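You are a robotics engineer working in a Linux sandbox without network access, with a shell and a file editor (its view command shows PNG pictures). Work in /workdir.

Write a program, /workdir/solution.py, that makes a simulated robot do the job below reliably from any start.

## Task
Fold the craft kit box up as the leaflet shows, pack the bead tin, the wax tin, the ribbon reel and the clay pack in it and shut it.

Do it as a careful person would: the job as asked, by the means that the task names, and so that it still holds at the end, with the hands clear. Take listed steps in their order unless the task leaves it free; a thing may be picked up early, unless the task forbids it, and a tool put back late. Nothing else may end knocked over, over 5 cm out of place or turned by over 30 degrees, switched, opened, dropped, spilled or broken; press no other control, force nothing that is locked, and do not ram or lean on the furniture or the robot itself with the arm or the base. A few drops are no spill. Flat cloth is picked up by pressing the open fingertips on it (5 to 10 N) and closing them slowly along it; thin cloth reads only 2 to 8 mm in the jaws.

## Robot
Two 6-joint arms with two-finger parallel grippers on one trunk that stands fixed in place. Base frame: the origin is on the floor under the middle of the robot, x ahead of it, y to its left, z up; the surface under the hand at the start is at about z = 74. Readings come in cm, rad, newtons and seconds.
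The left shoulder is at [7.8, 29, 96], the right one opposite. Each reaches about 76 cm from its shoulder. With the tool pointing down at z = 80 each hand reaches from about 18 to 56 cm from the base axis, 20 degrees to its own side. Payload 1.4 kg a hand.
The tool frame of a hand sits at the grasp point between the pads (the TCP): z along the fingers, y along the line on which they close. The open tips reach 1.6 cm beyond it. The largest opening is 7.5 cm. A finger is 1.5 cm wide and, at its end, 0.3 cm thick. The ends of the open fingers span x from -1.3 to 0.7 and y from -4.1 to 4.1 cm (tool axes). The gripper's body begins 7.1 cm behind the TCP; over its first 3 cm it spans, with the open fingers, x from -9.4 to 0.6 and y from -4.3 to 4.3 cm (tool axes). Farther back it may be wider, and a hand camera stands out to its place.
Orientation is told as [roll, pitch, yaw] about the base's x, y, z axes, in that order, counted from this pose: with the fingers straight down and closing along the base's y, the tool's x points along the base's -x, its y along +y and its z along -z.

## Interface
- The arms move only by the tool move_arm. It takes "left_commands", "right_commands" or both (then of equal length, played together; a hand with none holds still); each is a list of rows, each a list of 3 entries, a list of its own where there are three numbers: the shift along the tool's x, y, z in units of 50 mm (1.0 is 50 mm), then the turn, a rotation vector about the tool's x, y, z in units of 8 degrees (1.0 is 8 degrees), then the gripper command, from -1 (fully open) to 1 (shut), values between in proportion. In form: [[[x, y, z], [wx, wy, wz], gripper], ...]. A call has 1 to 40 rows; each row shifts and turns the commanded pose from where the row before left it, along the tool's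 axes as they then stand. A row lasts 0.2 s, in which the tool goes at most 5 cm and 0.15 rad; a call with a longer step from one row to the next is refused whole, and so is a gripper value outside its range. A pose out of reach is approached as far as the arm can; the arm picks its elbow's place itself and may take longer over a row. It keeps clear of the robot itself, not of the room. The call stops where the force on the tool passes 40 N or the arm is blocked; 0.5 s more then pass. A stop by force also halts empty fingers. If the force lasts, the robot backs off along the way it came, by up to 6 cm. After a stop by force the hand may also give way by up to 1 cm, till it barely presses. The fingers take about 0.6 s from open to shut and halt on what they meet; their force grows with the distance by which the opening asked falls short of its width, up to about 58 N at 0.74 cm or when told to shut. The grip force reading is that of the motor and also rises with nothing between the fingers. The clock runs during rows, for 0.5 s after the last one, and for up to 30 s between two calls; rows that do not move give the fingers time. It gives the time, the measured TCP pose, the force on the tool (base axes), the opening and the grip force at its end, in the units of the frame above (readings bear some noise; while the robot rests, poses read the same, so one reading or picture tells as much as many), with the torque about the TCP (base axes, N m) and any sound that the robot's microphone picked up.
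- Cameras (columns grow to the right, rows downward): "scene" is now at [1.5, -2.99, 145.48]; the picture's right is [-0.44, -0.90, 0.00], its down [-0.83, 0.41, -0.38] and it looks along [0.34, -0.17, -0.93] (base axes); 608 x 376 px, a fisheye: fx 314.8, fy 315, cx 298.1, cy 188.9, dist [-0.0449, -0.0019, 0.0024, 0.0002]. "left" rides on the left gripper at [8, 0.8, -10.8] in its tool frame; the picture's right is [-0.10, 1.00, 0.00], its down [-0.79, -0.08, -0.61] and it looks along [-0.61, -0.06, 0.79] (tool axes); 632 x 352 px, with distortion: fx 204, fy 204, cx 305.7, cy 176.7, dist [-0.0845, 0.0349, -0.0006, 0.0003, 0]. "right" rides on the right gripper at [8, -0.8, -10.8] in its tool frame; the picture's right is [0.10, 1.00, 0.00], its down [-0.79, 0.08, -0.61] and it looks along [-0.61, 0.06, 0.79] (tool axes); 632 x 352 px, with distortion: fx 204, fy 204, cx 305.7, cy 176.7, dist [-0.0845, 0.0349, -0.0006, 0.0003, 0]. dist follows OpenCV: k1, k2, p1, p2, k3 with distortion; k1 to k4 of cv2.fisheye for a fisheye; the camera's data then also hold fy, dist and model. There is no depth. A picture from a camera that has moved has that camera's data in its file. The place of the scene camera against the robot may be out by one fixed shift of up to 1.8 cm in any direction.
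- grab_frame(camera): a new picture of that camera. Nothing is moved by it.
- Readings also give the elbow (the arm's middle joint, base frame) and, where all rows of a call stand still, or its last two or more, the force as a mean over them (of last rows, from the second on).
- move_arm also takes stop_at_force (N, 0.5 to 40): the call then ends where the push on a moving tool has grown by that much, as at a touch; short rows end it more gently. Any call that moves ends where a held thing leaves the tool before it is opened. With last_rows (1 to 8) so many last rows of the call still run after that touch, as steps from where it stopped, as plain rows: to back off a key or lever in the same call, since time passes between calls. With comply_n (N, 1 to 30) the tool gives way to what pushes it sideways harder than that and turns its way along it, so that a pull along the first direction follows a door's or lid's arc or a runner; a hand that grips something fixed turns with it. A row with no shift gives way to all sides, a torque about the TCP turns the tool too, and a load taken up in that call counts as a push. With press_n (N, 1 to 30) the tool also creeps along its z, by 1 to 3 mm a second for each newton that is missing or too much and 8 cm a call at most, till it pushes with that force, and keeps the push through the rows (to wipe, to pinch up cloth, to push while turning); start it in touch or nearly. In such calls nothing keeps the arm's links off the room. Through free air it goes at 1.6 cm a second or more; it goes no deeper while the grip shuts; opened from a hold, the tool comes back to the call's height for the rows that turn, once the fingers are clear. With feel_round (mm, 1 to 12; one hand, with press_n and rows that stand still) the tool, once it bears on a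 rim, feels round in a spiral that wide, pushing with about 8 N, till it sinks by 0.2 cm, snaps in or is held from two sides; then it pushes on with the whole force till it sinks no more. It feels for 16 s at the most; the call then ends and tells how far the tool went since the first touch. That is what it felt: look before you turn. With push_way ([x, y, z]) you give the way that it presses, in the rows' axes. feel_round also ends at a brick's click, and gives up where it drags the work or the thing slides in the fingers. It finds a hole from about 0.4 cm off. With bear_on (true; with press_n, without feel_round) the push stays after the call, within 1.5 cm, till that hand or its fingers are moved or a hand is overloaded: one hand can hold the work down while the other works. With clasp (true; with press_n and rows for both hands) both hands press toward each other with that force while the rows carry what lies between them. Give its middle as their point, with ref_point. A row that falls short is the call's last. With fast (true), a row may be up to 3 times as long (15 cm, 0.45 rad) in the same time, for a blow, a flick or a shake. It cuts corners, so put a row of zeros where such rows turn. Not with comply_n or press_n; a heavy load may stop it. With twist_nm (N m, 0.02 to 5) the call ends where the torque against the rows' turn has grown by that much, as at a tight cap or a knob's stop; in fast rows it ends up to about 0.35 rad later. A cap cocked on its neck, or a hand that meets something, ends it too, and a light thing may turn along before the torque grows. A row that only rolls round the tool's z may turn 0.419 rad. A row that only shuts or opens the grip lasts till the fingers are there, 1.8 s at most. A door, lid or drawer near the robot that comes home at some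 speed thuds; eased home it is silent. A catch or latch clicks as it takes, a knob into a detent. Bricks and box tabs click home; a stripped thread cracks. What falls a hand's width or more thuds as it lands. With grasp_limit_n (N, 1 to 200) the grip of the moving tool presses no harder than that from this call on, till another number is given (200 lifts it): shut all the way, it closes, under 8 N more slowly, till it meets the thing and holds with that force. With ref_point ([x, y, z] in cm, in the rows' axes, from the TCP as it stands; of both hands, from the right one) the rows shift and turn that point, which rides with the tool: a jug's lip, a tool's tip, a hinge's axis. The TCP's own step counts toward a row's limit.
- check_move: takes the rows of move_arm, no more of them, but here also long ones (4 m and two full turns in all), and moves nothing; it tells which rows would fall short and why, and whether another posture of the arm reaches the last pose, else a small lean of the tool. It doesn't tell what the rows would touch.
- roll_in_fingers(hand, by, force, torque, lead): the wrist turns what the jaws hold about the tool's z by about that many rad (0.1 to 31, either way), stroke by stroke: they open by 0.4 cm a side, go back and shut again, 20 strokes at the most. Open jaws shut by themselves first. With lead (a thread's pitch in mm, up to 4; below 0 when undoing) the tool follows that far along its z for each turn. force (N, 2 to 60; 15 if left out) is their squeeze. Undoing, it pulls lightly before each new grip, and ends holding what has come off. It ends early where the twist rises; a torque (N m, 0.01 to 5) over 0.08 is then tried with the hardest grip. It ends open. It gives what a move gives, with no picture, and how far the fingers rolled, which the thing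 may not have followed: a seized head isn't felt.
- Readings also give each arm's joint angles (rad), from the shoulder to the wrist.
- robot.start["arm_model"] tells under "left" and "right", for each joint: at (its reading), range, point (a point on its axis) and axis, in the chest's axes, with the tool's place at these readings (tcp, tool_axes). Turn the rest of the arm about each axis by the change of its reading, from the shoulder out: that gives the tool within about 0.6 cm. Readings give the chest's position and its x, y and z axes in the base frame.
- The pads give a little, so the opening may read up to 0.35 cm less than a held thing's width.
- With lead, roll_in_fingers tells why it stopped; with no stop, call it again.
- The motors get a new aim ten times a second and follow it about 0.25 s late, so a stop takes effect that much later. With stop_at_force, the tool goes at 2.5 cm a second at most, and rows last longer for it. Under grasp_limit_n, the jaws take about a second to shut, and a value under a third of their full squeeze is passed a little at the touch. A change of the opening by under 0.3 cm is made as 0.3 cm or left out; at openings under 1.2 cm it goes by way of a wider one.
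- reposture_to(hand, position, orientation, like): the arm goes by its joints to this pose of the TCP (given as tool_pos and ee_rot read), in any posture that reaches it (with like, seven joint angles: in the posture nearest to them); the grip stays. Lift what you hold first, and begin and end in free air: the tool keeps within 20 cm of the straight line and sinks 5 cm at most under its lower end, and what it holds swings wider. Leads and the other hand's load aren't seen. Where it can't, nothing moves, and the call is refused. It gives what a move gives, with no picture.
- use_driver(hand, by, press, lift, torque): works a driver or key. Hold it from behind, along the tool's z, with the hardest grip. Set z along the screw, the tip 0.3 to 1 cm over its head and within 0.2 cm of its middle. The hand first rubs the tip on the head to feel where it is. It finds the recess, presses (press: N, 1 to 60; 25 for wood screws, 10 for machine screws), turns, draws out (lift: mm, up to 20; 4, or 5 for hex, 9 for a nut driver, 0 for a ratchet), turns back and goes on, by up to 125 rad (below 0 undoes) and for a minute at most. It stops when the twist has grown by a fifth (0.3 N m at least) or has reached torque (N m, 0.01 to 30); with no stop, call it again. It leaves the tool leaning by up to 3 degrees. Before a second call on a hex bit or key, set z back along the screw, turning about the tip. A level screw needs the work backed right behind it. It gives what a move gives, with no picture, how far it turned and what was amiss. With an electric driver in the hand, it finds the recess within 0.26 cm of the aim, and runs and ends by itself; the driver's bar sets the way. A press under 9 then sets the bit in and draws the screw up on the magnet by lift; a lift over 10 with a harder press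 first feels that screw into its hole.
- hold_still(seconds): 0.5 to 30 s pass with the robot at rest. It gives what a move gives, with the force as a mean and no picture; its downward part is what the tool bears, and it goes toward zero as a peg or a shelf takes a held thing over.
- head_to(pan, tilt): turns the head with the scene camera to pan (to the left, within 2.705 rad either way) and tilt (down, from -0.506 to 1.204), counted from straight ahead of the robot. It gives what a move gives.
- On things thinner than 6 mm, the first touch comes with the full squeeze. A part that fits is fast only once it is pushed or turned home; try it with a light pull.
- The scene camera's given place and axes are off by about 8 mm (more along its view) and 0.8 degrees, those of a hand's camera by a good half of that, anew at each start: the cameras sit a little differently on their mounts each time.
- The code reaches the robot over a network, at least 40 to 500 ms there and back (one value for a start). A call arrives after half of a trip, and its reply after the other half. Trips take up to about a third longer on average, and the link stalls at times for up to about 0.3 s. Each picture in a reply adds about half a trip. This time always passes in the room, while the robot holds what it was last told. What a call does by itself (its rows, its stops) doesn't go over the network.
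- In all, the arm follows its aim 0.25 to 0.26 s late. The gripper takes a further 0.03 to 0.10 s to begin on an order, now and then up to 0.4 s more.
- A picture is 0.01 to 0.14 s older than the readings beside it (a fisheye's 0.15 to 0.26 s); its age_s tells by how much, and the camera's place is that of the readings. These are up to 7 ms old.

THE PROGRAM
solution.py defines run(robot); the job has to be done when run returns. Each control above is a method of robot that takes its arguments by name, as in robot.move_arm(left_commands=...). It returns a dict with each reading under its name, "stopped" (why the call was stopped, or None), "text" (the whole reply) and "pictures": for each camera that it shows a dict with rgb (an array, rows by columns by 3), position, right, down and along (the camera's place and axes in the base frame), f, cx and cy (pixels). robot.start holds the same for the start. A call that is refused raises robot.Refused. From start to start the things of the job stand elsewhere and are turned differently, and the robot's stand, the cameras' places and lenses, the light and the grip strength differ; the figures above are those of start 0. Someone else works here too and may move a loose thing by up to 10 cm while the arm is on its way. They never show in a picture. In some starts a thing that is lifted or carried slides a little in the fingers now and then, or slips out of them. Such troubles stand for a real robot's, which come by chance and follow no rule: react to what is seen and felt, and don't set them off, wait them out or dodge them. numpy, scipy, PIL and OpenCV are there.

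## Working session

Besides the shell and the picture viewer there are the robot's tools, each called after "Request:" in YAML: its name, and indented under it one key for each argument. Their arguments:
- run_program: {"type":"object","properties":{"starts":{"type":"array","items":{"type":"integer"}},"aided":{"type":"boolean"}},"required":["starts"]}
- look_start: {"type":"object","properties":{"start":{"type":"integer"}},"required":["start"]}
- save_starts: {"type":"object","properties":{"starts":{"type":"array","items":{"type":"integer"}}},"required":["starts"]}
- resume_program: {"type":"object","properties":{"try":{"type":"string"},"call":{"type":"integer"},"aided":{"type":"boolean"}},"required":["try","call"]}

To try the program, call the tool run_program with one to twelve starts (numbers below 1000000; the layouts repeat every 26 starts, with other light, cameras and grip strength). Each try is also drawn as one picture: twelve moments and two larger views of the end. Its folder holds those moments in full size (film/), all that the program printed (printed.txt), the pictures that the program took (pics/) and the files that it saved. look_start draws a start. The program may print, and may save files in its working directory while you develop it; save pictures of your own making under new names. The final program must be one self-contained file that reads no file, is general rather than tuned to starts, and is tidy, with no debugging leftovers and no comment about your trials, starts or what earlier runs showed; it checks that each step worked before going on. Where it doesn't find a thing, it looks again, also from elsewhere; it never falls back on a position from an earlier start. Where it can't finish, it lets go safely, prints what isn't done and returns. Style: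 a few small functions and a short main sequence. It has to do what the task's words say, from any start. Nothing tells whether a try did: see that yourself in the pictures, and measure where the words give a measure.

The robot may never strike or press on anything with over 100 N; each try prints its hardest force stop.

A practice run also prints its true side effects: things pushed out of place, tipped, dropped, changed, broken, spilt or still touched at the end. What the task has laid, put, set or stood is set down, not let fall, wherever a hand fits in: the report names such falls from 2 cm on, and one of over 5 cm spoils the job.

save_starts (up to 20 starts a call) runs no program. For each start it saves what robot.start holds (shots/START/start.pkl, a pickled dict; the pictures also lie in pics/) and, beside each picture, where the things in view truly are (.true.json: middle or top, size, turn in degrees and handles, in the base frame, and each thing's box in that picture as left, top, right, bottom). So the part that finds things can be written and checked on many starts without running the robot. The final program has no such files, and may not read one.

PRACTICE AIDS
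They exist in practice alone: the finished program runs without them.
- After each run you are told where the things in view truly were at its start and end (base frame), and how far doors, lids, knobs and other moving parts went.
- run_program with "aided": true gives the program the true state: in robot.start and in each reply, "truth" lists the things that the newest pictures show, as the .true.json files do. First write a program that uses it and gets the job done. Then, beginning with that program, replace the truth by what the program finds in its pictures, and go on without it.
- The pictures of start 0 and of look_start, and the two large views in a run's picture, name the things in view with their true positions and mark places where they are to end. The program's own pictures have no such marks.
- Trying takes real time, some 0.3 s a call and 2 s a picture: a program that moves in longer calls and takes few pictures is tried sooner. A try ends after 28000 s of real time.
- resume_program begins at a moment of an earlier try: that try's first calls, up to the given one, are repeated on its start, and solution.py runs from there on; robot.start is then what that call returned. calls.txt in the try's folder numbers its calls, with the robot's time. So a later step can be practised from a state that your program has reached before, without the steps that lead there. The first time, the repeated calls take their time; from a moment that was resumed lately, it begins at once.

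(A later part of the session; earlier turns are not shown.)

Request:
run_program:
  starts: [79,81,84,92,93,98,99,118,124,119,101,90]
  aided: true

```text
start 79: the program ran to its end; ended at 817 s after 372 calls; force stops 0; side effects: none; picture: runs/071_start79/film.png
truly, at the start (base frame, cm): craft kit box middle [33.3, 11.1, 74.1], turned -47.0 degrees; bead tin middle [58.0, -7.2, 75.3], turned 36.0 degrees; craft kit box inside top [33.4, 11.2, 74.3], turned -47.0 degrees; wax tin middle [65.7, -1.6, 75.3], turned 36.0 degrees; ribbon reel middle [52.3, 0.5, 75.3], turned 36.0 degrees; clay pack middle [60.0, 6.2, 75.3], turned 36.0 degrees; craft kit box right front ear middle [33.3, -4.0, 74.1], turned to -0.0 degrees (shut 90.0, open 0.0); craft kit box left side middle [25.7, 19.2, 74.1], turned to 0.0 degrees (shut 90.0, open 0.0); craft kit box front wall middle [25.9, 4.2, 74.1], turned to -0.0 degrees (shut 90.0, open 0.0); craft kit box back wall middle [40.6, 18.0, 74.1], turned to -0.0 degrees (shut 90.0, open 0.0); craft kit box left front ear middle [18.2, 12.2, 74.1], turned to -0.0 degrees (shut 90.0, open 0.0); craft kit box wall top middle [23.9, 2.4, 74.1], turned to -0.0 degrees (shut 90.0, open 0.0); craft kit box left back ear middle [33.1, 26.0, 74.1], turned to 0.0 degrees (shut 90.0, open 0.0); craft kit box inner wall middle [21.9, 0.5, 74.1], turned to -0.0 degrees (shut 90.0, open 0.0); craft kit box right side middle [40.8, 3.0, 74.1], turned to 0.0 degrees (shut 90.0, open 0.0); craft kit box right back ear middle [48.1, 9.8, 74.1], turned to 0.0 degrees (shut 90.0, open 0.0)
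truly, at the end (base frame, cm): craft kit box middle [30.5, 8.3, 74.2], turned 14.0 degrees; bead tin middle [58.0, -7.3, 75.3], turned 36.0 degrees; craft kit box inside top [30.5, 8.5, 74.3], turned 14.0 degrees; wax tin middle [65.7, -1.6, 75.3], turned 36.0 degrees; ribbon reel middle [52.3, 0.5, 75.3], turned 36.0 degrees; clay pack middle [60.1, 6.2, 75.3], turned 36.0 degrees; craft kit box right side middle [38.9, 10.4, 76.6], turned to 89.1 degrees (shut 90.0, open 0.0); craft kit box right back ear middle [34.9, 19.0, 76.7], turned to 42.4 degrees (shut 90.0, open 0.0); craft kit box right front ear middle [37.9, 2.6, 76.6], turned to 89.6 degrees (shut 90.0, open 0.0); craft kit box wall top middle [32.3, 1.2, 79.0], turned to 89.2 degrees (shut 90.0, open 0.0); craft kit box inner wall middle [32.2, 1.5, 76.6], turned to 89.9 degrees (shut 90.0, open 0.0); craft kit box front wall middle [32.4, 0.9, 76.6], turned to 89.4 degrees (shut 90.0, open 0.0); craft kit box back wall middle [28.1, 18.1, 74.2], turned to -1.3 degrees (shut 90.0, open 0.0); craft kit box left back ear middle [22.9, 14.0, 76.7], turned to 89.2 degrees (shut 90.0, open 0.0); craft kit box left side middle [22.1, 6.2, 76.6], turned to 89.2 degrees (shut 90.0, open 0.0); craft kit box right lid wing middle [35.4, 29.9, 76.0], turned to 1.1 degrees (shut 90.0, open 0.0)
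truly, parts that move: craft kit box right front ear turns from 90 (shut) to 0 (open) degrees: -0 at the start, -22.3 to 163.2 on the way, 89.6 at the end; craft kit box left side turns from 90 (shut) to 0 (open) degrees: 0 at the start, 0 to 139.6 on the way, 89.2 at the end; craft kit box front wall turns from 90 (shut) to 0 (open) degrees: -0 at the start, -0 to 91 on the way, 89.4 at the end; craft kit box back wall turns from 90 (shut) to 0 (open) degrees: -0 at the start, -5.8 to 3.4 on the way, -1.3 at the end; craft kit box left front ear turns from 90 (shut) to 0 (open) degrees: -0 at the start, -8.4 to 170.9 on the way, 89.6 at the end; craft kit box wall top turns from 90 (shut) to 0 (open) degrees: -0 at the start, -0 to 93 on the way, 89.2 at the end; craft kit box left back ear turns from 90 (shut) to 0 (open) degrees: 0 at the start, -8.4 to 172 on the way, 89.2 at the end; craft kit box inner wall turns from 90 (shut) to 0 (open) degrees: -0 at the start, -0 to 105 on the way, 89.9 at the end

start 81: the program ran to its end; ended at 1147 s after 523 calls; force stops 0; side effects: none; picture: runs/071_start81/film.png
truly, at the start (base frame, cm): craft kit box middle [29.7, 14.2, 74.1], turned -42.0 degrees; bead tin middle [65.9, -14.6, 75.3], turned 92.0 degrees; craft kit box inside top [29.8, 14.3, 74.3], turned -42.0 degrees; wax tin middle [65.6, -5.1, 75.3], turned 92.0 degrees; ribbon reel middle [56.3, -15.0, 75.3], turned 92.0 degrees; clay pack middle [56.0, -5.4, 75.3], turned 92.0 degrees; craft kit box right side middle [38.0, 6.9, 74.1], turned to 0.0 degrees (shut 90.0, open 0.0); craft kit box front wall middle [23.0, 6.7, 74.1], turned to -0.0 degrees (shut 90.0, open 0.0); craft kit box back wall middle [36.4, 21.8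, 74.1], turned to -0.0 degrees (shut 90.0, open 0.0); craft kit box right front ear middle [31.1, -0.8, 74.1], turned to -0.0 degrees (shut 90.0, open 0.0); craft kit box wall top middle [21.2, 4.6, 74.1], turned to -0.0 degrees (shut 90.0, open 0.0); craft kit box right back ear middle [44.6, 14.4, 74.1], turned to 0.0 degrees (shut 90.0, open 0.0); craft kit box left side middle [21.4, 21.6, 74.1], turned to 0.0 degrees (shut 90.0, open 0.0); craft kit box inner wall middle [19.4, 2.6, 74.1], turned to -0.0 degrees (shut 90.0, open 0.0); craft kit box left front ear middle [14.6, 13.9, 74.1], turned to -0.0 degrees (shut 90.0, open 0.0); craft kit box left back ear middle [28.1, 29.0, 74.1], turned to 0.0 degrees (shut 90.0, open 0.0)
truly, at the end (base frame, cm): craft kit box middle [35.9, 8.3, 74.1], turned -9.0 degrees; craft kit box inside top [35.9, 8.5, 74.3], turned -9.0 degrees; craft kit box left back ear middle [31.1, 16.5, 76.6], turned to 89.4 degrees (shut 90.0, open 0.0); craft kit box back wall middle [37.0, 16.0, 76.6], turned to 87.5 degrees (shut 90.0, open 0.0); craft kit box left lid wing middle [27.9, 10.0, 76.9], turned to 92.4 degrees (shut 90.0, open 0.0); craft kit box lid middle [36.0, 9.0, 78.7], turned to 94.3 degrees (shut 90.0, open 0.0); craft kit box left side middle [27.3, 9.6, 76.6], turned to 89.7 degrees (shut 90.0, open 0.0); craft kit box wall top middle [34.8, 1.0, 79.0], turned to 89.0 degrees (shut 90.0, open 0.0); craft kit box right side middle [44.4, 7.0, 76.6], turned to 89.7 degrees (shut 90.0, open 0.0); craft kit box lid flap middle [34.9, 1.9, 76.5], turned to 85.3 degrees (shut 90.0, open 0.0); craft kit box inner wall middle [34.8, 1.4, 76.6], turned to 90.2 degrees (shut 90.0, open 0.0); craft kit box front wall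 middle [34.7, 0.7, 76.6], turned to 89.4 degrees (shut 90.0, open 0.0); box folding leaflet middle [17.7, 59.6, 87.3], turned -42.0 degrees
truly, parts that move: craft kit box right side turns from 90 (shut) to 0 (open) degrees: 0 at the start, 0 to 149.1 on the way, 89.7 at the end; craft kit box front wall turns from 90 (shut) to 0 (open) degrees: -0 at the start, -0 to 90.9 on the way, 89.4 at the end; craft kit box back wall turns from 90 (shut) to 0 (open) degrees: -0 at the start, -0.4 to 90.5 on the way, 87.5 at the end; craft kit box right front ear turns from 90 (shut) to 0 (open) degrees: -0 at the start, -33.3 to 162.6 on the way, 89.6 at the end; craft kit box wall top turns from 90 (shut) to 0 (open) degrees: -0 at the start, -0 to 91.8 on the way, 89 at the end; craft kit box right back ear turns from 90 (shut) to 0 (open) degrees: 0 at the start, -33.2 to 166.8 on the way, 89.6 at the end; craft kit box left side turns from 90 (shut) to 0 (open) degrees: 0 at the start, 0 to 143.6 on the way, 89.7 at the end; craft kit box inner wall turns from 90 (shut) to 0 (open) degrees: -0 at the start, -0 to 107.5 on the way, 90.2 at the end

start 84: the program crashed; ended at 1479 s after 647 calls; force stops 1, the hardest at 40 N; side effects: none; picture: runs/071_start84/film.png
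truly, at the start (base frame, cm): craft kit box middle [33.9, 18.7, 74.1], turned -37.0 degrees; bead tin middle [55.2, 1.4, 75.3], turned -63.0 degrees; craft kit box inside top [34.0, 18.8, 74.3], turned -37.0 degrees; wax tin middle [59.6, -7.1, 75.3], turned -63.0 degrees; ribbon reel middle [63.7, 5.8, 75.3], turned -63.0 degrees; clay pack middle [68.1, -2.7, 75.3], turned -63.0 degrees; craft kit box right front ear middle [36.5, 3.8, 74.1], turned to -0.0 degrees (shut 90.0, open 0.0); craft kit box inner wall middle [24.5, 6.3, 74.1], turned to -0.0 degrees (shut 90.0, open 0.0); craft kit box wall top middle [26.1, 8.5, 74.1], turned to -0.0 degrees (shut 90.0, open 0.0); craft kit box left side middle [25.1, 25.4, 74.1], turned to 0.0 degrees (shut 90.0, open 0.0); craft kit box front wall middle [27.8, 10.6, 74.1], turned to -0.0 degrees (shut 90.0, open 0.0); craft kit box left front ear middle [18.9, 17.2, 74.1], turned to -0.0 degrees (shut 90.0, open 0.0); craft kit box right side middle [42.7, 11.9, 74.1], turned to 0.0 degrees (shut 90.0, open 0.0); craft kit box back wall middle [40.0, 26.7, 74.1], turned to -0.0 degrees (shut 90.0, open 0.0); craft kit box left back ear middle [31.2, 33.3, 74.1], turned to 0.0 degrees (shut 90.0, open 0.0); craft kit box right back ear middle [48.8, 19.9, 74.1], turned to 0.0 degrees (shut 90.0, open 0.0)
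truly, at the end (base frame, cm): craft kit box middle [34.4, 9.2, 74.1], turned -37.0 degrees; bead tin middle [34.2, 14.1, 75.2], turned -146.0 degrees; craft kit box inside top [34.5, 9.3, 74.3], turned -37.0 degrees; wax tin middle [35.0, 4.4, 75.2], turned -44.0 degrees; ribbon reel middle [31.4, 10.1, 75.2], turned -176.0 degrees; clay pack middle [68.3, -2.8, 75.3], turned -63.0 degrees; craft kit box left lid wing middle [39.2, 28.7, 80.4], turned to 95.4 degrees (shut 90.0, open 0.0); craft kit box left back ear middle [34.1, 18.7, 76.6], turned to 87.9 degrees (shut 90.0, open 0.0); craft kit box left side middle [27.5, 14.5, 76.6], turned to 89.2 degrees (shut 90.0, open 0.0); craft kit box lid flap middle [50.1, 29.7, 83.1], turned to 56.0 degrees (shut 90.0, open 0.0); craft kit box lid middle [45.8, 24.1, 78.6], turned to -1.4 degrees (shut 90.0, open 0.0); craft kit box back wall middle [40.4, 17.1, 75.1], turned to 22.6 degrees (shut 90.0, open 0.0); craft kit box left front ear middle [25.4, 6.9, 76.6], turned to 89.6 degrees (shut 90.0, open 0.0); craft kit box right lid wing middle [52.0, 18.9, 80.4], turned to 94.5 degrees (shut 90.0, open 0.0); craft kit box wall top middle [29.9, 3.4, 79.0], turned to 80.9 degrees (shut 90.0, open 0.0); craft kit box right back ear middle [43.7, 11.6, 76.5], turned to 85.4 degrees (shut 90.0, open 0.0)
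truly, parts that move: craft kit box right front ear turns from 90 (shut) to 0 (open) degrees: -0 at the start, -26.6 to 164.5 on the way, 89.6 at the end; craft kit box inner wall turns from 90 (shut) to 0 (open) degrees: -0 at the start, -0 to 106.4 on the way, 98.2 at the end; craft kit box wall top turns from 90 (shut) to 0 (open) degrees: -0 at the start, -0 to 95.5 on the way, 80.9 at the end; craft kit box left side turns from 90 (shut) to 0 (open) degrees: 0 at the start, 0 to 143.8 on the way, 89.2 at the end; craft kit box front wall turns from 90 (shut) to 0 (open) degrees: -0 at the start, -0 to 90.8 on the way, 89.5 at the end; craft kit box left front ear turns from 90 (shut) to 0 (open) degrees: -0 at the start, -17.3 to 167.4 on the way, 89.6 at the end; craft kit box right side turns from 90 (shut) to 0 (open) degrees: 0 at the start, 0 to 148.1 on the way, 90.9 at the end; craft kit box back wall turns from 90 (shut) to 0 (open) degrees: -0 at the start, -0.4 to 32.2 on the way, 22.6 at the end
Traceback (most recent call last):
  File "solution.py", line 2104, in run
    try: f(robot)
         ~^^^^^^^
  File "solution.py", line 2174, in run
    for n in names[names.index(G.stage) + 1 if CP else 0:]: STEPS[n](job); checkpoint(job, n)
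                                                            ~~~~~~~~^^^^^
  File "solution.py", line 2158, in pack_all
    pack_supplies(job)
    ~~~~~~~~~~~~~^^^^^
  File "solution.py", line 1858, in pack_supplies
    packer.fetch(min(packer.loose, key=lambda supply: packer.picks(supply)[0].cost - 4 * (supply.length - supply.width)))
    ~~~~~~~~~~~~^^^^^^^^^^^^^^^^^^^^^^^^^^^^^^^^^^^^^^^^^^^^^^^^^^^^^^^^^^^^^^^^^^^^^^^^^^^^^^^^^^^^^^^^^^^^^^^^^^^^^^^^^
  File "solution.py", line 1825, in fetch
    return self.draw_tray(spot)
           ~~~~~~~~~~~~~~^^^^^^
  File "solution.py", line 2155, in dt
    def dt(s, spot): a = s.shift; _dt(s, spot); say(' draw c%d' % G.n, s.job.room.tray, s.shift, item('supplies tray'))
                                  ~~~^^^^^^^^^
  File "solution.py", line 1759, in draw_tray
    self.job.arrange(toll=lambda places: 15 * np.maximum(6 - apart_on_table(rims(self.job.box, places), track), 0))
    ~~~~~~~~~~~~~~~~^^^^^^^^^^^^^^^^^^^^^^^^^^^^^^^^^^^^^^^^^^^^^^^^^^^^^^^^^^^^^^^^^^^^^^^^^^^^^^^^^^^^^^^^^^^^^^^
  File "solution.py", line 2058, in dev_arrange
    if max(p.cost for p in plans) > 15 or len(plans) > 1: say('   plans', *['%s%.0f:%s' % (p.arm.name[0], p.cost, str(p.notes).replace(' ', '')[:34]) for p in plans])
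       ~~~^^^^^^^^^^^^^^^^^^^^^^^
ValueError: max() iterable argument is empty

start 92: the program crashed; ended at 1302 s after 537 calls; force stops 0; side effects: none; picture: runs/071_start92/film.png
truly, at the start (base frame, cm): craft kit box middle [34.9, 7.7, 74.1], turned -21.0 degrees; bead tin middle [60.6, 5.2, 75.3], turned -122.0 degrees; craft kit box inside top [34.9, 7.8, 74.3], turned -21.0 degrees; wax tin middle [55.5, -2.9, 75.3], turned -122.0 degrees; ribbon reel middle [68.7, 0.1, 75.3], turned -122.0 degrees; clay pack middle [63.6, -8.0, 75.3], turned -122.0 degrees; craft kit box inner wall middle [29.4, -6.8, 74.1], turned to -0.0 degrees (shut 90.0, open 0.0); craft kit box right front ear middle [41.6, -5.8, 74.1], turned to -0.0 degrees (shut 90.0, open 0.0); craft kit box wall top middle [30.3, -4.3, 74.1], turned to -0.0 degrees (shut 90.0, open 0.0); craft kit box left side middle [24.5, 11.6, 74.1], turned to 0.0 degrees (shut 90.0, open 0.0); craft kit box left back ear middle [28.1, 20.9, 74.1], turned to 0.0 degrees (shut 90.0, open 0.0); craft kit box front wall middle [31.3, -1.8, 74.1], turned to -0.0 degrees (shut 90.0, open 0.0); craft kit box back wall middle [38.4, 17.1, 74.1], turned to -0.0 degrees (shut 90.0, open 0.0); craft kit box left lid wing middle [32.5, 29.9, 74.1], turned to 0.0 degrees (shut 90.0, open 0.0); craft kit box left front ear middle [20.9, 2.0, 74.1], turned to -0.0 degrees (shut 90.0, open 0.0); craft kit box lid middle [41.8, 26.0, 74.1], turned to 0.0 degrees (shut 90.0, open 0.0)
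truly, at the end (base frame, cm): craft kit box middle [34.7, 3.1, 74.1], turned -30.0 degrees; bead tin middle [33.8, 7.9, 75.2], turned -93.0 degrees; craft kit box inside top [34.8, 3.2, 74.3], turned -30.0 degrees; wax tin middle [30.7, 2.2, 75.2], turned -47.0 degrees; ribbon reel middle [68.7, 0.1, 75.3], turned -122.0 degrees; clay pack middle [36.9, -0.5, 75.2], turned 151.0 degrees; craft kit box left lid wing middle [36.9, 22.9, 80.7], turned to 94.7 degrees (shut 90.0, open 0.0); craft kit box lid flap middle [47.6, 25.2, 83.7], turned to 56.7 degrees (shut 90.0, open 0.0); craft kit box lid middle [44.1, 19.2, 78.9], turned to -1.4 degrees (shut 90.0, open 0.0); craft kit box left back ear middle [33.3, 12.5, 76.5], turned to 89.1 degrees (shut 90.0, open 0.0); craft kit box left side middle [27.2, 7.5, 76.6], turned to 90.5 degrees (shut 90.0, open 0.0); craft kit box back wall middle [39.7, 11.6, 75.1], turned to 24.4 degrees (shut 90.0, open 0.0); craft kit box right lid wing middle [50.8, 14.8, 80.7], turned to 96.1 degrees (shut 90.0, open 0.0); craft kit box wall top middle [31.0, -3.2, 79.0], turned to 89.1 degrees (shut 90.0, open 0.0); craft kit box front wall middle [30.8, -3.5, 76.6], turned to 89.4 degrees (shut 90.0, open 0.0); craft kit box inner wall middle [31.2, -2.9, 76.6], turned to 90.0 degrees (shut 90.0, open 0.0)
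truly, parts that move: craft kit box inner wall turns from 90 (shut) to 0 (open) degrees: -0 at the start, -0 to 107.7 on the way, 90 at the end; craft kit box right front ear turns from 90 (shut) to 0 (open) degrees: -0 at the start, -21.2 to 161.1 on the way, 89.6 at the end; craft kit box wall top turns from 90 (shut) to 0 (open) degrees: -0 at the start, -0.1 to 95.3 on the way, 89.1 at the end; craft kit box left side turns from 90 (shut) to 0 (open) degrees: 0 at the start, 0 to 143 on the way, 90.5 at the end; craft kit box left back ear turns from 90 (shut) to 0 (open) degrees: 0 at the start, -14.8 to 169.1 on the way, 89.1 at the end; craft kit box front wall turns from 90 (shut) to 0 (open) degrees: -0 at the start, -0.1 to 91.4 on the way, 89.4 at the end; craft kit box back wall turns from 90 (shut) to 0 (open) degrees: -0 at the start, -0.8 to 41.4 on the way, 24.4 at the end; craft kit box left lid wing turns from 90 (shut) to 0 (open) degrees: 0 at the start, 0 to 151 on the way, 94.7 at the end
Traceback (most recent call last):
  File "solution.py", line 2104, in run
    try: f(robot)
         ~^^^^^^^
  File "solution.py", line 2174, in run
    for n in names[names.index(G.stage) + 1 if CP else 0:]: STEPS[n](job); checkpoint(job, n)
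                                                            ~~~~~~~~^^^^^
  File "solution.py", line 2158, in pack_all
    pack_supplies(job)
    ~~~~~~~~~~~~~^^^^^
  File "solution.py", line 1858, in pack_supplies
    packer.fetch(min(packer.loose, key=lambda supply: packer.picks(supply)[0].cost - 4 * (supply.length - supply.width)))
    ~~~~~~~~~~~~^^^^^^^^^^^^^^^^^^^^^^^^^^^^^^^^^^^^^^^^^^^^^^^^^^^^^^^^^^^^^^^^^^^^^^^^^^^^^^^^^^^^^^^^^^^^^^^^^^^^^^^^^
  File "solution.py", line 1825, in fetch
    return self.draw_tray(spot)
           ~~~~~~~~~~~~~~^^^^^^
  File "solution.py", line 2155, in dt
    def dt(s, spot): a = s.shift; _dt(s, spot); say(' draw c%d' % G.n, s.job.room.tray, s.shift, item('supplies tray'))
                                  ~~~^^^^^^^^^
  File "solution.py", line 1759, in draw_tray
    self.job.arrange(toll=lambda places: 15 * np.maximum(6 - apart_on_table(rims(self.job.box, places), track), 0))
    ~~~~~~~~~~~~~~~~^^^^^^^^^^^^^^^^^^^^^^^^^^^^^^^^^^^^^^^^^^^^^^^^^^^^^^^^^^^^^^^^^^^^^^^^^^^^^^^^^^^^^^^^^^^^^^^
  File "solution.py", line 2058, in dev_arrange
    if max(p.cost for p in plans) > 15 or len(plans) > 1: say('   plans', *['%s%.0f:%s' % (p.arm.name[0], p.cost, str(p.notes).replace(' ', '')[:34]) for p in plans])
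       ~~~^^^^^^^^^^^^^^^^^^^^^^^
ValueError: max() iterable argument is empty

start 93: the program crashed; ended at 1300 s after 527 calls; force stops 1, the hardest at 40 N; side effects: none; picture: runs/071_start93/film.png
truly, at the start (base frame, cm): craft kit box middle [39.3, 17.2, 74.1], turned -61.0 degrees; bead tin middle [55.4, -5.6, 75.3], turned -44.0 degrees; craft kit box inside top [39.4, 17.2, 74.3], turned -61.0 degrees; wax tin middle [62.3, -12.4, 75.3], turned -44.0 degrees; ribbon reel middle [62.1, 1.2, 75.3], turned -44.0 degrees; clay pack middle [69.0, -5.5, 75.3], turned -44.0 degrees; craft kit box right front ear middle [35.6, 2.6, 74.1], turned to -0.0 degrees (shut 90.0, open 0.0); craft kit box front wall middle [30.4, 12.3, 74.1], turned to -0.0 degrees (shut 90.0, open 0.0); craft kit box wall top middle [28.0, 11.0, 74.1], turned to -0.0 degrees (shut 90.0, open 0.0); craft kit box left front ear middle [25.0, 22.0, 74.1], turned to -0.0 degrees (shut 90.0, open 0.0); craft kit box inner wall middle [25.6, 9.8, 74.1], turned to 0.0 degrees (shut 90.0, open 0.0); craft kit box left side middle [34.0, 26.9, 74.1], turned to 0.0 degrees (shut 90.0, open 0.0); craft kit box right side middle [44.6, 7.4, 74.1], turned to 0.0 degrees (shut 90.0, open 0.0); craft kit box back wall middle [48.1, 22.0, 74.1], turned to -0.0 degrees (shut 90.0, open 0.0); craft kit box left back ear middle [42.8, 31.7, 74.1], turned to 0.0 degrees (shut 90.0, open 0.0); craft kit box right back ear middle [53.3, 12.3, 74.1], turned to 0.0 degrees (shut 90.0, open 0.0)
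truly, at the end (base frame, cm): craft kit box middle [47.0, 17.4, 74.1], turned 85.0 degrees; bead tin middle [49.2, 21.8, 75.2], turned -123.0 degrees; craft kit box inside top [46.8, 17.4, 74.3], turned 85.0 degrees; wax tin middle [48.8, 14.1, 75.2], turned 12.0 degrees; ribbon reel middle [42.8, 14.6, 75.2], turned 13.0 degrees; clay pack middle [69.0, -5.5, 75.3], turned -44.0 degrees; craft kit box right lid wing middle [29.7, 27.2, 80.9], turned to 91.3 degrees (shut 90.0, open 0.0); craft kit box lid flap middle [21.7, 19.7, 83.9], turned to 58.7 degrees (shut 90.0, open 0.0); craft kit box lid middle [28.5, 19.1, 79.1], turned to -1.5 degrees (shut 90.0, open 0.0); craft kit box left lid wing middle [28.2, 11.1, 80.9], turned to 95.9 degrees (shut 90.0, open 0.0); craft kit box right back ear middle [40.0, 24.1, 76.6], turned to 85.5 degrees (shut 90.0, open 0.0); craft kit box back wall middle [37.2, 18.3, 75.2], turned to 25.3 degrees (shut 90.0, open 0.0); craft kit box left back ear middle [39.1, 12.1, 76.6], turned to 88.8 degrees (shut 90.0, open 0.0); craft kit box right side middle [47.8, 26.1, 76.6], turned to 88.9 degrees (shut 90.0, open 0.0); craft kit box wall top middle [54.3, 16.7, 79.0], turned to 85.0 degrees (shut 90.0, open 0.0); craft kit box left side middle [46.2, 8.7, 76.6], turned to 88.8 degrees (shut 90.0, open 0.0)
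truly, parts that move: craft kit box right front ear turns from 90 (shut) to 0 (open) degrees: -0 at the start, -16.5 to 159.5 on the way, 89.6 at the end; craft kit box front wall turns from 90 (shut) to 0 (open) degrees: -0 at the start, -0 to 90.8 on the way, 89.4 at the end; craft kit box wall top turns from 90 (shut) to 0 (open) degrees: -0 at the start, -0 to 91.5 on the way, 85 at the end; craft kit box left front ear turns from 90 (shut) to 0 (open) degrees: -0 at the start, -14.1 to 169.1 on the way, 89.6 at the end; craft kit box inner wall turns from 90 (shut) to 0 (open) degrees: 0 at the start, 0 to 108.4 on the way, 94.1 at the end; craft kit box left side turns from 90 (shut) to 0 (open) degrees: 0 at the start, 0 to 142.6 on the way, 88.8 at the end; craft kit box right side turns from 90 (shut) to 0 (open) degrees: 0 at the start, 0 to 143.5 on the way, 88.9 at the end; craft kit box back wall turns from 90 (shut) to 0 (open) degrees: -0 at the start, -0.5 to 42.3 on the way, 25.3 at the end
Traceback (most recent call last):
  File "solution.py", line 2104, in run
    try: f(robot)
         ~^^^^^^^
  File "solution.py", line 2174, in run
    for n in names[names.index(G.stage) + 1 if CP else 0:]: STEPS[n](job); checkpoint(job, n)
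                                                            ~~~~~~~~^^^^^
  File "solution.py", line 2158, in pack_all
    pack_supplies(job)
    ~~~~~~~~~~~~~^^^^^
  File "solution.py", line 1858, in pack_supplies
    packer.fetch(min(packer.loose, key=lambda supply: packer.picks(supply)[0].cost - 4 * (supply.length - supply.width)))
    ~~~~~~~~~~~~^^^^^^^^^^^^^^^^^^^^^^^^^^^^^^^^^^^^^^^^^^^^^^^^^^^^^^^^^^^^^^^^^^^^^^^^^^^^^^^^^^^^^^^^^^^^^^^^^^^^^^^^^
  File "solution.py", line 1825, in fetch
    return self.draw_tray(spot)
           ~~~~~~~~~~~~~~^^^^^^
  File "solution.py", line 2155, in dt
    def dt(s, spot): a = s.shift; _dt(s, spot); say(' draw c%d' % G.n, s.job.room.tray, s.shift, item('supplies tray'))
                                  ~~~^^^^^^^^^
  File "solution.py", line 1759, in draw_tray
    self.job.arrange(toll=lambda places: 15 * np.maximum(6 - apart_on_table(rims(self.job.box, places), track), 0))
    ~~~~~~~~~~~~~~~~^^^^^^^^^^^^^^^^^^^^^^^^^^^^^^^^^^^^^^^^^^^^^^^^^^^^^^^^^^^^^^^^^^^^^^^^^^^^^^^^^^^^^^^^^^^^^^^
  File "solution.py", line 2058, in dev_arrange
    if max(p.cost for p in plans) > 15 or len(plans) > 1: say('   plans', *['%s%.0f:%s' % (p.arm.name[0], p.cost, str(p.notes).replace(' ', '')[:34]) for p in plans])
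       ~~~^^^^^^^^^^^^^^^^^^^^^^^
ValueError: max() iterable argument is empty

start 98: the program crashed; ended at 1081 s after 519 calls; force stops 1, the hardest at 40 N; side effects: none; picture: runs/071_start98/film.png
truly, at the start (base frame, cm): craft kit box middle [39.7, 16.0, 74.1], turned -31.0 degrees; bead tin middle [58.8, -4.1, 75.3], turned -17.0 degrees; craft kit box inside top [39.7, 16.2, 74.3], turned -31.0 degrees; wax tin middle [68.0, -6.9, 75.3], turned -17.0 degrees; ribbon reel middle [61.6, 5.1, 75.3], turned -17.0 degrees; clay pack middle [70.8, 2.2, 75.3], turned -17.0 degrees; craft kit box left side middle [30.1, 21.7, 74.1], turned to 0.0 degrees (shut 90.0, open 0.0); craft kit box left back ear middle [35.3, 30.3, 74.1], turned to 0.0 degrees (shut 90.0, open 0.0); craft kit box back wall middle [44.8, 24.7, 74.1], turned to -0.0 degrees (shut 90.0, open 0.0); craft kit box left front ear middle [24.9, 12.9, 74.1], turned to -0.0 degrees (shut 90.0, open 0.0); craft kit box front wall middle [34.5, 7.4, 74.1], turned to -0.0 degrees (shut 90.0, open 0.0); craft kit box inner wall middle [31.7, 2.7, 74.1], turned to 0.0 degrees (shut 90.0, open 0.0); craft kit box wall top middle [33.1, 5.0, 74.1], turned to -0.0 degrees (shut 90.0, open 0.0); craft kit box left lid wing middle [41.3, 38.3, 74.1], turned to 0.0 degrees (shut 90.0, open 0.0); craft kit box right side middle [49.2, 10.3, 74.1], turned to 0.0 degrees (shut 90.0, open 0.0); craft kit box lid middle [49.7, 32.9, 74.1], turned to 0.0 degrees (shut 90.0, open 0.0)
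truly, at the end (base frame, cm): craft kit box middle [45.9, 23.9, 74.1], turned -38.0 degrees; bead tin middle [50.2, 24.4, 75.2], turned 35.0 degrees; craft kit box inside top [46.0, 24.0, 74.3], turned -38.0 degrees; wax tin middle [40.9, 23.7, 75.2], turned 19.0 degrees; ribbon reel middle [46.1, 28.8, 75.2], turned -71.0 degrees; clay pack middle [70.8, 2.2, 75.3], turned -17.0 degrees; craft kit box left side middle [39.1, 29.2, 76.6], turned to 89.1 degrees (shut 90.0, open 0.0); craft kit box wall top middle [41.5, 18.0, 79.0], turned to 89.3 degrees (shut 90.0, open 0.0); craft kit box left back ear middle [45.7, 33.4, 76.6], turned to 87.6 degrees (shut 90.0, open 0.0); craft kit box front wall middle [41.3, 17.8, 76.6], turned to 89.4 degrees (shut 90.0, open 0.0); craft kit box back wall middle [52.0, 31.7, 75.1], turned to 23.6 degrees (shut 90.0, open 0.0); craft kit box right side middle [52.8, 18.6, 76.6], turned to 89.1 degrees (shut 90.0, open 0.0); craft kit box right back ear middle [55.3, 26.2, 76.6], turned to 85.7 degrees (shut 90.0, open 0.0); craft kit box left lid wing middle [50.9, 43.2, 80.6], turned to 99.7 degrees (shut 90.0, open 0.0); craft kit box lid middle [57.4, 38.7, 78.8], turned to -1.6 degrees (shut 90.0, open 0.0); craft kit box right lid wing middle [63.5, 33.5, 80.6], turned to 95.0 degrees (shut 90.0, open 0.0)
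truly, parts that move: craft kit box left side turns from 90 (shut) to 0 (open) degrees: 0 at the start, 0 to 142.9 on the way, 89.1 at the end; craft kit box left back ear turns from 90 (shut) to 0 (open) degrees: 0 at the start, -18.5 to 170.3 on the way, 87.6 at the end; craft kit box back wall turns from 90 (shut) to 0 (open) degrees: -0 at the start, -0.6 to 40.1 on the way, 23.6 at the end; craft kit box left front ear turns from 90 (shut) to 0 (open) degrees: -0 at the start, -18.6 to 168 on the way, 89.6 at the end; craft kit box front wall turns from 90 (shut) to 0 (open) degrees: -0 at the start, -0 to 91.3 on the way, 89.4 at the end; craft kit box inner wall turns from 90 (shut) to 0 (open) degrees: 0 at the start, 0 to 107.8 on the way, 89.9 at the end; craft kit box wall top turns from 90 (shut) to 0 (open) degrees: -0 at the start, -0 to 96.8 on the way, 89.3 at the end; craft kit box left lid wing turns from 90 (shut) to 0 (open) degrees: 0 at the start, 0 to 159.6 on the way, 99.7 at the end
Traceback (most recent call last):
  File "solution.py", line 2104, in run
    try: f(robot)
         ~^^^^^^^
  File "solution.py", line 2174, in run
    for n in names[names.index(G.stage) + 1 if CP else 0:]: STEPS[n](job); checkpoint(job, n)
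                                                            ~~~~~~~~^^^^^
  File "solution.py", line 2158, in pack_all
    pack_supplies(job)
    ~~~~~~~~~~~~~^^^^^
  File "solution.py", line 1858, in pack_supplies
    packer.fetch(min(packer.loose, key=lambda supply: packer.picks(supply)[0].cost - 4 * (supply.length - supply.width)))
    ~~~~~~~~~~~~^^^^^^^^^^^^^^^^^^^^^^^^^^^^^^^^^^^^^^^^^^^^^^^^^^^^^^^^^^^^^^^^^^^^^^^^^^^^^^^^^^^^^^^^^^^^^^^^^^^^^^^^^
  File "solution.py", line 1825, in fetch
    return self.draw_tray(spot)
           ~~~~~~~~~~~~~~^^^^^^
  File "solution.py", line 2155, in dt
    def dt(s, spot): a = s.shift; _dt(s, spot); say(' draw c%d' % G.n, s.job.room.tray, s.shift, item('supplies tray'))
                                  ~~~^^^^^^^^^
  File "solution.py", line 1759, in draw_tray
    self.job.arrange(toll=lambda places: 15 * np.maximum(6 - apart_on_table(rims(self.job.box, places), track), 0))
    ~~~~~~~~~~~~~~~~^^^^^^^^^^^^^^^^^^^^^^^^^^^^^^^^^^^^^^^^^^^^^^^^^^^^^^^^^^^^^^^^^^^^^^^^^^^^^^^^^^^^^^^^^^^^^^^
  File "solution.py", line 2058, in dev_arrange
    if max(p.cost for p in plans) > 15 or len(plans) > 1: say('   plans', *['%s%.0f:%s' % (p.arm.name[0], p.cost, str(p.notes).replace(' ', '')[:34]) for p in plans])
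       ~~~^^^^^^^^^^^^^^^^^^^^^^^
ValueError: max() iterable argument is empty

start 99: the program ran to its end; ended at 1578 s after 645 calls; force stops 1, the hardest at 40 N; side effects: none; picture: runs/071_start99/film.png
truly, at the start (base frame, cm): craft kit box middle [42.5, 20.7, 74.1], turned -52.0 degrees; bead tin middle [57.6, 2.5, 75.3], turned -137.0 degrees; craft kit box inside top [42.6, 20.8, 74.3], turned -52.0 degrees; wax tin middle [50.5, -4.0, 75.3], turned -137.0 degrees; ribbon reel middle [64.0, -4.6, 75.3], turned -137.0 degrees; clay pack middle [57.0, -11.1, 75.3], turned -137.0 degrees; craft kit box wall top middle [32.4, 12.8, 74.1], turned to -0.0 degrees (shut 90.0, open 0.0); craft kit box inner wall middle [30.3, 11.1, 74.1], turned to 0.0 degrees (shut 90.0, open 0.0); craft kit box front wall middle [34.6, 14.4, 74.1], turned to -0.0 degrees (shut 90.0, open 0.0); craft kit box left front ear middle [27.6, 23.0, 74.1], turned to -0.0 degrees (shut 90.0, open 0.0); craft kit box right front ear middle [41.3, 5.7, 74.1], turned to -0.0 degrees (shut 90.0, open 0.0); craft kit box left side middle [35.7, 29.4, 74.1], turned to 0.0 degrees (shut 90.0, open 0.0); craft kit box right side middle [49.3, 12.0, 74.1], turned to 0.0 degrees (shut 90.0, open 0.0); craft kit box back wall middle [50.4, 26.9, 74.1], turned to -0.0 degrees (shut 90.0, open 0.0); craft kit box left back ear middle [43.6, 35.5, 74.1], turned to 0.0 degrees (shut 90.0, open 0.0); craft kit box right back ear middle [57.2, 18.2, 74.1], turned to 0.0 degrees (shut 90.0, open 0.0)
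truly, at the end (base frame, cm): craft kit box inside top [33.0, 10.4, 74.3], turned 6.0 degrees; craft kit box back wall middle [32.1, 18.0, 76.6], turned to 87.5 degrees (shut 90.0, open 0.0); craft kit box lid middle [32.9, 10.9, 78.6], turned to 95.1 degrees (shut 90.0, open 0.0); craft kit box left lid wing middle [24.7, 9.8, 76.8], turned to 87.9 degrees (shut 90.0, open 0.0); craft kit box left side middle [24.4, 9.3, 76.6], turned to 90.3 degrees (shut 90.0, open 0.0); craft kit box right lid wing middle [41.1, 11.7, 76.8], turned to 90.6 degrees (shut 90.0, open 0.0); craft kit box right side middle [41.6, 11.2, 76.6], turned to 89.7 degrees (shut 90.0, open 0.0); craft kit box wall top middle [33.8, 2.9, 79.0], turned to 83.8 degrees (shut 90.0, open 0.0); craft kit box inner wall middle [33.8, 3.3, 76.7], turned to 95.3 degrees (shut 90.0, open 0.0); craft kit box front wall middle [33.9, 2.6, 76.6], turned to 89.4 degrees (shut 90.0, open 0.0); box folding leaflet middle [22.7, 60.9, 87.3], turned -47.0 degrees
truly, parts that move: craft kit box wall top turns from 90 (shut) to 0 (open) degrees: -0 at the start, -0.1 to 91.8 on the way, 83.8 at the end; craft kit box inner wall turns from 90 (shut) to 0 (open) degrees: 0 at the start, 0 to 105.2 on the way, 95.3 at the end; craft kit box front wall turns from 90 (shut) to 0 (open) degrees: -0 at the start, -0 to 90.8 on the way, 89.4 at the end; craft kit box left front ear turns from 90 (shut) to 0 (open) degrees: -0 at the start, -11.8 to 155.8 on the way, 89.6 at the end; craft kit box right front ear turns from 90 (shut) to 0 (open) degrees: -0 at the start, -16.4 to 161.2 on the way, 89.6 at the end; craft kit box left side turns from 90 (shut) to 0 (open) degrees: 0 at the start, 0 to 141 on the way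, 90.3 at the end; craft kit box right side turns from 90 (shut) to 0 (open) degrees: 0 at the start, 0 to 142.6 on the way, 89.7 at the end; craft kit box back wall turns from 90 (shut) to 0 (open) degrees: -0 at the start, -1.1 to 90.6 on the way, 87.5 at the end

start 118: the program crashed; ended at 1142 s after 493 calls; force stops 1, the hardest at 50 N; side effects: none; picture: runs/071_start118/film.png
truly, at the start (base frame, cm): craft kit box middle [34.9, 7.7, 74.1], turned -21.0 degrees; bead tin middle [60.6, 5.2, 75.3], turned -122.0 degrees; craft kit box inside top [34.9, 7.8, 74.3], turned -21.0 degrees; wax tin middle [55.5, -2.9, 75.3], turned -122.0 degrees; ribbon reel middle [68.7, 0.1, 75.3], turned -122.0 degrees; clay pack middle [63.6, -8.0, 75.3], turned -122.0 degrees; craft kit box inner wall middle [29.4, -6.8, 74.1], turned to -0.0 degrees (shut 90.0, open 0.0); craft kit box right front ear middle [41.6, -5.8, 74.1], turned to -0.0 degrees (shut 90.0, open 0.0); craft kit box wall top middle [30.3, -4.3, 74.1], turned to -0.0 degrees (shut 90.0, open 0.0); craft kit box front wall middle [31.3, -1.8, 74.1], turned to -0.0 degrees (shut 90.0, open 0.0); craft kit box left side middle [24.5, 11.6, 74.1], turned to 0.0 degrees (shut 90.0, open 0.0); craft kit box back wall middle [38.4, 17.1, 74.1], turned to -0.0 degrees (shut 90.0, open 0.0); craft kit box left back ear middle [28.1, 20.9, 74.1], turned to 0.0 degrees (shut 90.0, open 0.0); craft kit box left front ear middle [20.9, 2.0, 74.1], turned to -0.0 degrees (shut 90.0, open 0.0); craft kit box right side middle [45.2, 3.8, 74.1], turned to 0.0 degrees (shut 90.0, open 0.0); craft kit box lid middle [41.8, 26.0, 74.1], turned to 0.0 degrees (shut 90.0, open 0.0)
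truly, at the end (base frame, cm): craft kit box middle [31.6, 23.1, 74.1], turned -41.0 degrees; bead tin middle [35.9, 24.5, 75.2], turned -86.0 degrees; craft kit box inside top [31.7, 23.2, 74.3], turned -41.0 degrees; wax tin middle [32.1, 19.0, 75.2], turned -101.0 degrees; ribbon reel middle [68.8, 0.1, 75.3], turned -122.0 degrees; clay pack middle [27.8, 22.6, 75.2], turned -38.0 degrees; craft kit box right side middle [38.2, 17.5, 76.6], turned to 89.1 degrees (shut 90.0, open 0.0); craft kit box wall top middle [26.8, 17.5, 79.0], turned to 89.7 degrees (shut 90.0, open 0.0); craft kit box right back ear middle [41.0, 24.8, 76.6], turned to 88.0 degrees (shut 90.0, open 0.0); craft kit box front wall middle [26.6, 17.3, 76.6], turned to 89.4 degrees (shut 90.0, open 0.0); craft kit box back wall middle [38.0, 30.6, 75.2], turned to 25.6 degrees (shut 90.0, open 0.0); craft kit box left side middle [25.0, 28.7, 76.6], turned to 90.5 degrees (shut 90.0, open 0.0); craft kit box left back ear middle [31.9, 32.6, 76.5], turned to 86.8 degrees (shut 90.0, open 0.0); craft kit box right lid wing middle [49.4, 31.6, 80.9], turned to 96.0 degrees (shut 90.0, open 0.0); craft kit box lid middle [43.6, 37.2, 79.1], turned to -1.5 degrees (shut 90.0, open 0.0); craft kit box left lid wing middle [37.1, 42.1, 80.9], turned to 91.6 degrees (shut 90.0, open 0.0)
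truly, parts that move: craft kit box inner wall turns from 90 (shut) to 0 (open) degrees: -0 at the start, -0 to 105.1 on the way, 89.5 at the end; craft kit box right front ear turns from 90 (shut) to 0 (open) degrees: -0 at the start, -22.5 to 165.6 on the way, 89.6 at the end; craft kit box wall top turns from 90 (shut) to 0 (open) degrees: -0 at the start, -0 to 94.5 on the way, 89.7 at the end; craft kit box front wall turns from 90 (shut) to 0 (open) degrees: -0 at the start, -0 to 90.8 on the way, 89.4 at the end; craft kit box left side turns from 90 (shut) to 0 (open) degrees: 0 at the start, 0 to 148.1 on the way, 90.5 at the end; craft kit box back wall turns from 90 (shut) to 0 (open) degrees: -0 at the start, -0 to 42.2 on the way, 25.6 at the end; craft kit box left back ear turns from 90 (shut) to 0 (open) degrees: 0 at the start, -26.4 to 167.6 on the way, 86.8 at the end; craft kit box left front ear turns from 90 (shut) to 0 (open) degrees: -0 at the start, -26.4 to 167.5 on the way, 89.6 at the end
Traceback (most recent call last):
  File "solution.py", line 2104, in run
    try: f(robot)
         ~^^^^^^^
  File "solution.py", line 2174, in run
    for n in names[names.index(G.stage) + 1 if CP else 0:]: STEPS[n](job); checkpoint(job, n)
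                                                            ~~~~~~~~^^^^^
  File "solution.py", line 2158, in pack_all
    pack_supplies(job)
    ~~~~~~~~~~~~~^^^^^
  File "solution.py", line 1858, in pack_supplies
    packer.fetch(min(packer.loose, key=lambda supply: packer.picks(supply)[0].cost - 4 * (supply.length - supply.width)))
    ~~~~~~~~~~~~^^^^^^^^^^^^^^^^^^^^^^^^^^^^^^^^^^^^^^^^^^^^^^^^^^^^^^^^^^^^^^^^^^^^^^^^^^^^^^^^^^^^^^^^^^^^^^^^^^^^^^^^^
  File "solution.py", line 1825, in fetch
    return self.draw_tray(spot)
           ~~~~~~~~~~~~~~^^^^^^
  File "solution.py", line 2155, in dt
    def dt(s, spot): a = s.shift; _dt(s, spot); say(' draw c%d' % G.n, s.job.room.tray, s.shift, item('supplies tray'))
                                  ~~~^^^^^^^^^
  File "solution.py", line 1759, in draw_tray
    self.job.arrange(toll=lambda places: 15 * np.maximum(6 - apart_on_table(rims(self.job.box, places), track), 0))
    ~~~~~~~~~~~~~~~~^^^^^^^^^^^^^^^^^^^^^^^^^^^^^^^^^^^^^^^^^^^^^^^^^^^^^^^^^^^^^^^^^^^^^^^^^^^^^^^^^^^^^^^^^^^^^^^
  File "solution.py", line 2058, in dev_arrange
    if max(p.cost for p in plans) > 15 or len(plans) > 1: say('   plans', *['%s%.0f:%s' % (p.arm.name[0], p.cost, str(p.notes).replace(' ', '')[:34]) for p in plans])
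       ~~~^^^^^^^^^^^^^^^^^^^^^^^
ValueError: max() iterable argument is empty

start 124: the program crashed; ended at 1145 s after 550 calls; force stops 1, the hardest at 40 N; side effects: none; picture: runs/071_start124/film.png
truly, at the start (base frame, cm): craft kit box middle [39.7, 16.0, 74.1], turned -31.0 degrees; bead tin middle [58.8, -4.1, 75.3], turned -17.0 degrees; craft kit box inside top [39.7, 16.2, 74.3], turned -31.0 degrees; wax tin middle [68.0, -6.9, 75.3], turned -17.0 degrees; ribbon reel middle [61.6, 5.1, 75.3], turned -17.0 degrees; clay pack middle [70.8, 2.2, 75.3], turned -17.0 degrees; craft kit box left side middle [30.1, 21.7, 74.1], turned to 0.0 degrees (shut 90.0, open 0.0); craft kit box left back ear middle [35.3, 30.3, 74.1], turned to 0.0 degrees (shut 90.0, open 0.0); craft kit box left front ear middle [24.9, 12.9, 74.1], turned to -0.0 degrees (shut 90.0, open 0.0); craft kit box back wall middle [44.8, 24.7, 74.1], turned to -0.0 degrees (shut 90.0, open 0.0); craft kit box front wall middle [34.5, 7.4, 74.1], turned to -0.0 degrees (shut 90.0, open 0.0); craft kit box wall top middle [33.1, 5.0, 74.1], turned to -0.0 degrees (shut 90.0, open 0.0); craft kit box inner wall middle [31.7, 2.7, 74.1], turned to 0.0 degrees (shut 90.0, open 0.0); craft kit box right side middle [49.2, 10.3, 74.1], turned to 0.0 degrees (shut 90.0, open 0.0); craft kit box right back ear middle [54.3, 19.0, 74.1], turned to 0.0 degrees (shut 90.0, open 0.0); craft kit box right front ear middle [43.9, 1.6, 74.1], turned to -0.0 degrees (shut 90.0, open 0.0)
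truly, at the end (base frame, cm): craft kit box middle [39.5, 20.8, 74.1], turned 151.0 degrees; bead tin middle [35.4, 19.1, 75.2], turned -34.0 degrees; craft kit box inside top [39.4, 20.6, 74.3], turned 151.0 degrees; wax tin middle [68.4, -6.7, 75.3], turned -18.0 degrees; ribbon reel middle [40.3, 15.3, 75.2], turned 86.0 degrees; clay pack middle [71.3, 2.4, 75.3], turned -18.0 degrees; craft kit box right side middle [31.9, 25.0, 76.6], turned to 89.0 degrees (shut 90.0, open 0.0); craft kit box right back ear middle [30.6, 17.2, 76.6], turned to 86.7 degrees (shut 90.0, open 0.0); craft kit box right front ear middle [38.0, 30.0, 76.6], turned to 89.6 degrees (shut 90.0, open 0.0); craft kit box wall top middle [43.1, 27.2, 79.0], turned to 86.4 degrees (shut 90.0, open 0.0); craft kit box inner wall middle [42.9, 26.9, 76.6], turned to 92.8 degrees (shut 90.0, open 0.0); craft kit box back wall middle [34.6, 12.1, 74.9], turned to 16.9 degrees (shut 90.0, open 0.0); craft kit box left back ear middle [41.1, 11.4, 76.6], turned to 87.4 degrees (shut 90.0, open 0.0); craft kit box right lid wing middle [23.3, 8.1, 79.2], turned to 96.0 degrees (shut 90.0, open 0.0); craft kit box left side middle [47.1, 16.6, 76.6], turned to 89.5 degrees (shut 90.0, open 0.0); craft kit box lid middle [30.2, 4.0, 77.4], turned to -2.0 degrees (shut 90.0, open 0.0)
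truly, parts that move: craft kit box left side turns from 90 (shut) to 0 (open) degrees: 0 at the start, 0 to 144.4 on the way, 89.5 at the end; craft kit box left back ear turns from 90 (shut) to 0 (open) degrees: 0 at the start, -20.7 to 171.2 on the way, 87.4 at the end; craft kit box left front ear turns from 90 (shut) to 0 (open) degrees: -0 at the start, -20.7 to 169.3 on the way, 89.6 at the end; craft kit box back wall turns from 90 (shut) to 0 (open) degrees: -0 at the start, -0.9 to 21.2 on the way, 16.9 at the end; craft kit box front wall turns from 90 (shut) to 0 (open) degrees: -0 at the start, -0.1 to 90.8 on the way, 89.4 at the end; craft kit box wall top turns from 90 (shut) to 0 (open) degrees: -0 at the start, -0 to 96.3 on the way, 86.4 at the end; craft kit box inner wall turns from 90 (shut) to 0 (open) degrees: 0 at the start, 0 to 117.6 on the way, 92.8 at the end; craft kit box right side turns from 90 (shut) to 0 (open) degrees: 0 at the start, 0 to 141 on the way, 89 at the end
Traceback (most recent call last):
  File "solution.py", line 2104, in run
    try: f(robot)
         ~^^^^^^^
  File "solution.py", line 2174, in run
    for n in names[names.index(G.stage) + 1 if CP else 0:]: STEPS[n](job); checkpoint(job, n)
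                                                            ~~~~~~~~^^^^^
  File "solution.py", line 2158, in pack_all
    pack_supplies(job)
    ~~~~~~~~~~~~~^^^^^
  File "solution.py", line 1858, in pack_supplies
    packer.fetch(min(packer.loose, key=lambda supply: packer.picks(supply)[0].cost - 4 * (supply.length - supply.width)))
    ~~~~~~~~~~~~^^^^^^^^^^^^^^^^^^^^^^^^^^^^^^^^^^^^^^^^^^^^^^^^^^^^^^^^^^^^^^^^^^^^^^^^^^^^^^^^^^^^^^^^^^^^^^^^^^^^^^^^^
  File "solution.py", line 1825, in fetch
    return self.draw_tray(spot)
           ~~~~~~~~~~~~~~^^^^^^
  File "solution.py", line 2155, in dt
    def dt(s, spot): a = s.shift; _dt(s, spot); say(' draw c%d' % G.n, s.job.room.tray, s.shift, item('supplies tray'))
                                  ~~~^^^^^^^^^
  File "solution.py", line 1759, in draw_tray
    self.job.arrange(toll=lambda places: 15 * np.maximum(6 - apart_on_table(rims(self.job.box, places), track), 0))
    ~~~~~~~~~~~~~~~~^^^^^^^^^^^^^^^^^^^^^^^^^^^^^^^^^^^^^^^^^^^^^^^^^^^^^^^^^^^^^^^^^^^^^^^^^^^^^^^^^^^^^^^^^^^^^^^
  File "solution.py", line 2058, in dev_arrange
    if max(p.cost for p in plans) > 15 or len(plans) > 1: say('   plans', *['%s%.0f:%s' % (p.arm.name[0], p.cost, str(p.notes).replace(' ', '')[:34]) for p in plans])
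       ~~~^^^^^^^^^^^^^^^^^^^^^^^
ValueError: max() iterable argument is empty

start 119: the program crashed; ended at 1078 s after 489 calls; force stops 0; side effects: none; picture: runs/071_start119/film.png
truly, at the start (base frame, cm): craft kit box middle [39.3, 17.2, 74.1], turned -61.0 degrees; bead tin middle [55.4, -5.6, 75.3], turned -44.0 degrees; craft kit box inside top [39.4, 17.2, 74.3], turned -61.0 degrees; wax tin middle [62.3, -12.4, 75.3], turned -44.0 degrees; ribbon reel middle [62.1, 1.2, 75.3], turned -44.0 degrees; clay pack middle [69.0, -5.5, 75.3], turned -44.0 degrees; craft kit box front wall middle [30.4, 12.3, 74.1], turned to -0.0 degrees (shut 90.0, open 0.0); craft kit box left side middle [34.0, 26.9, 74.1], turned to 0.0 degrees (shut 90.0, open 0.0); craft kit box wall top middle [28.0, 11.0, 74.1], turned to -0.0 degrees (shut 90.0, open 0.0); craft kit box left front ear middle [25.0, 22.0, 74.1], turned to -0.0 degrees (shut 90.0, open 0.0); craft kit box inner wall middle [25.6, 9.8, 74.1], turned to 0.0 degrees (shut 90.0, open 0.0); craft kit box back wall middle [48.1, 22.0, 74.1], turned to -0.0 degrees (shut 90.0, open 0.0); craft kit box right side middle [44.6, 7.4, 74.1], turned to 0.0 degrees (shut 90.0, open 0.0); craft kit box left back ear middle [42.8, 31.7, 74.1], turned to 0.0 degrees (shut 90.0, open 0.0); craft kit box right front ear middle [35.6, 2.6, 74.1], turned to -0.0 degrees (shut 90.0, open 0.0); craft kit box right back ear middle [53.3, 12.3, 74.1], turned to 0.0 degrees (shut 90.0, open 0.0)
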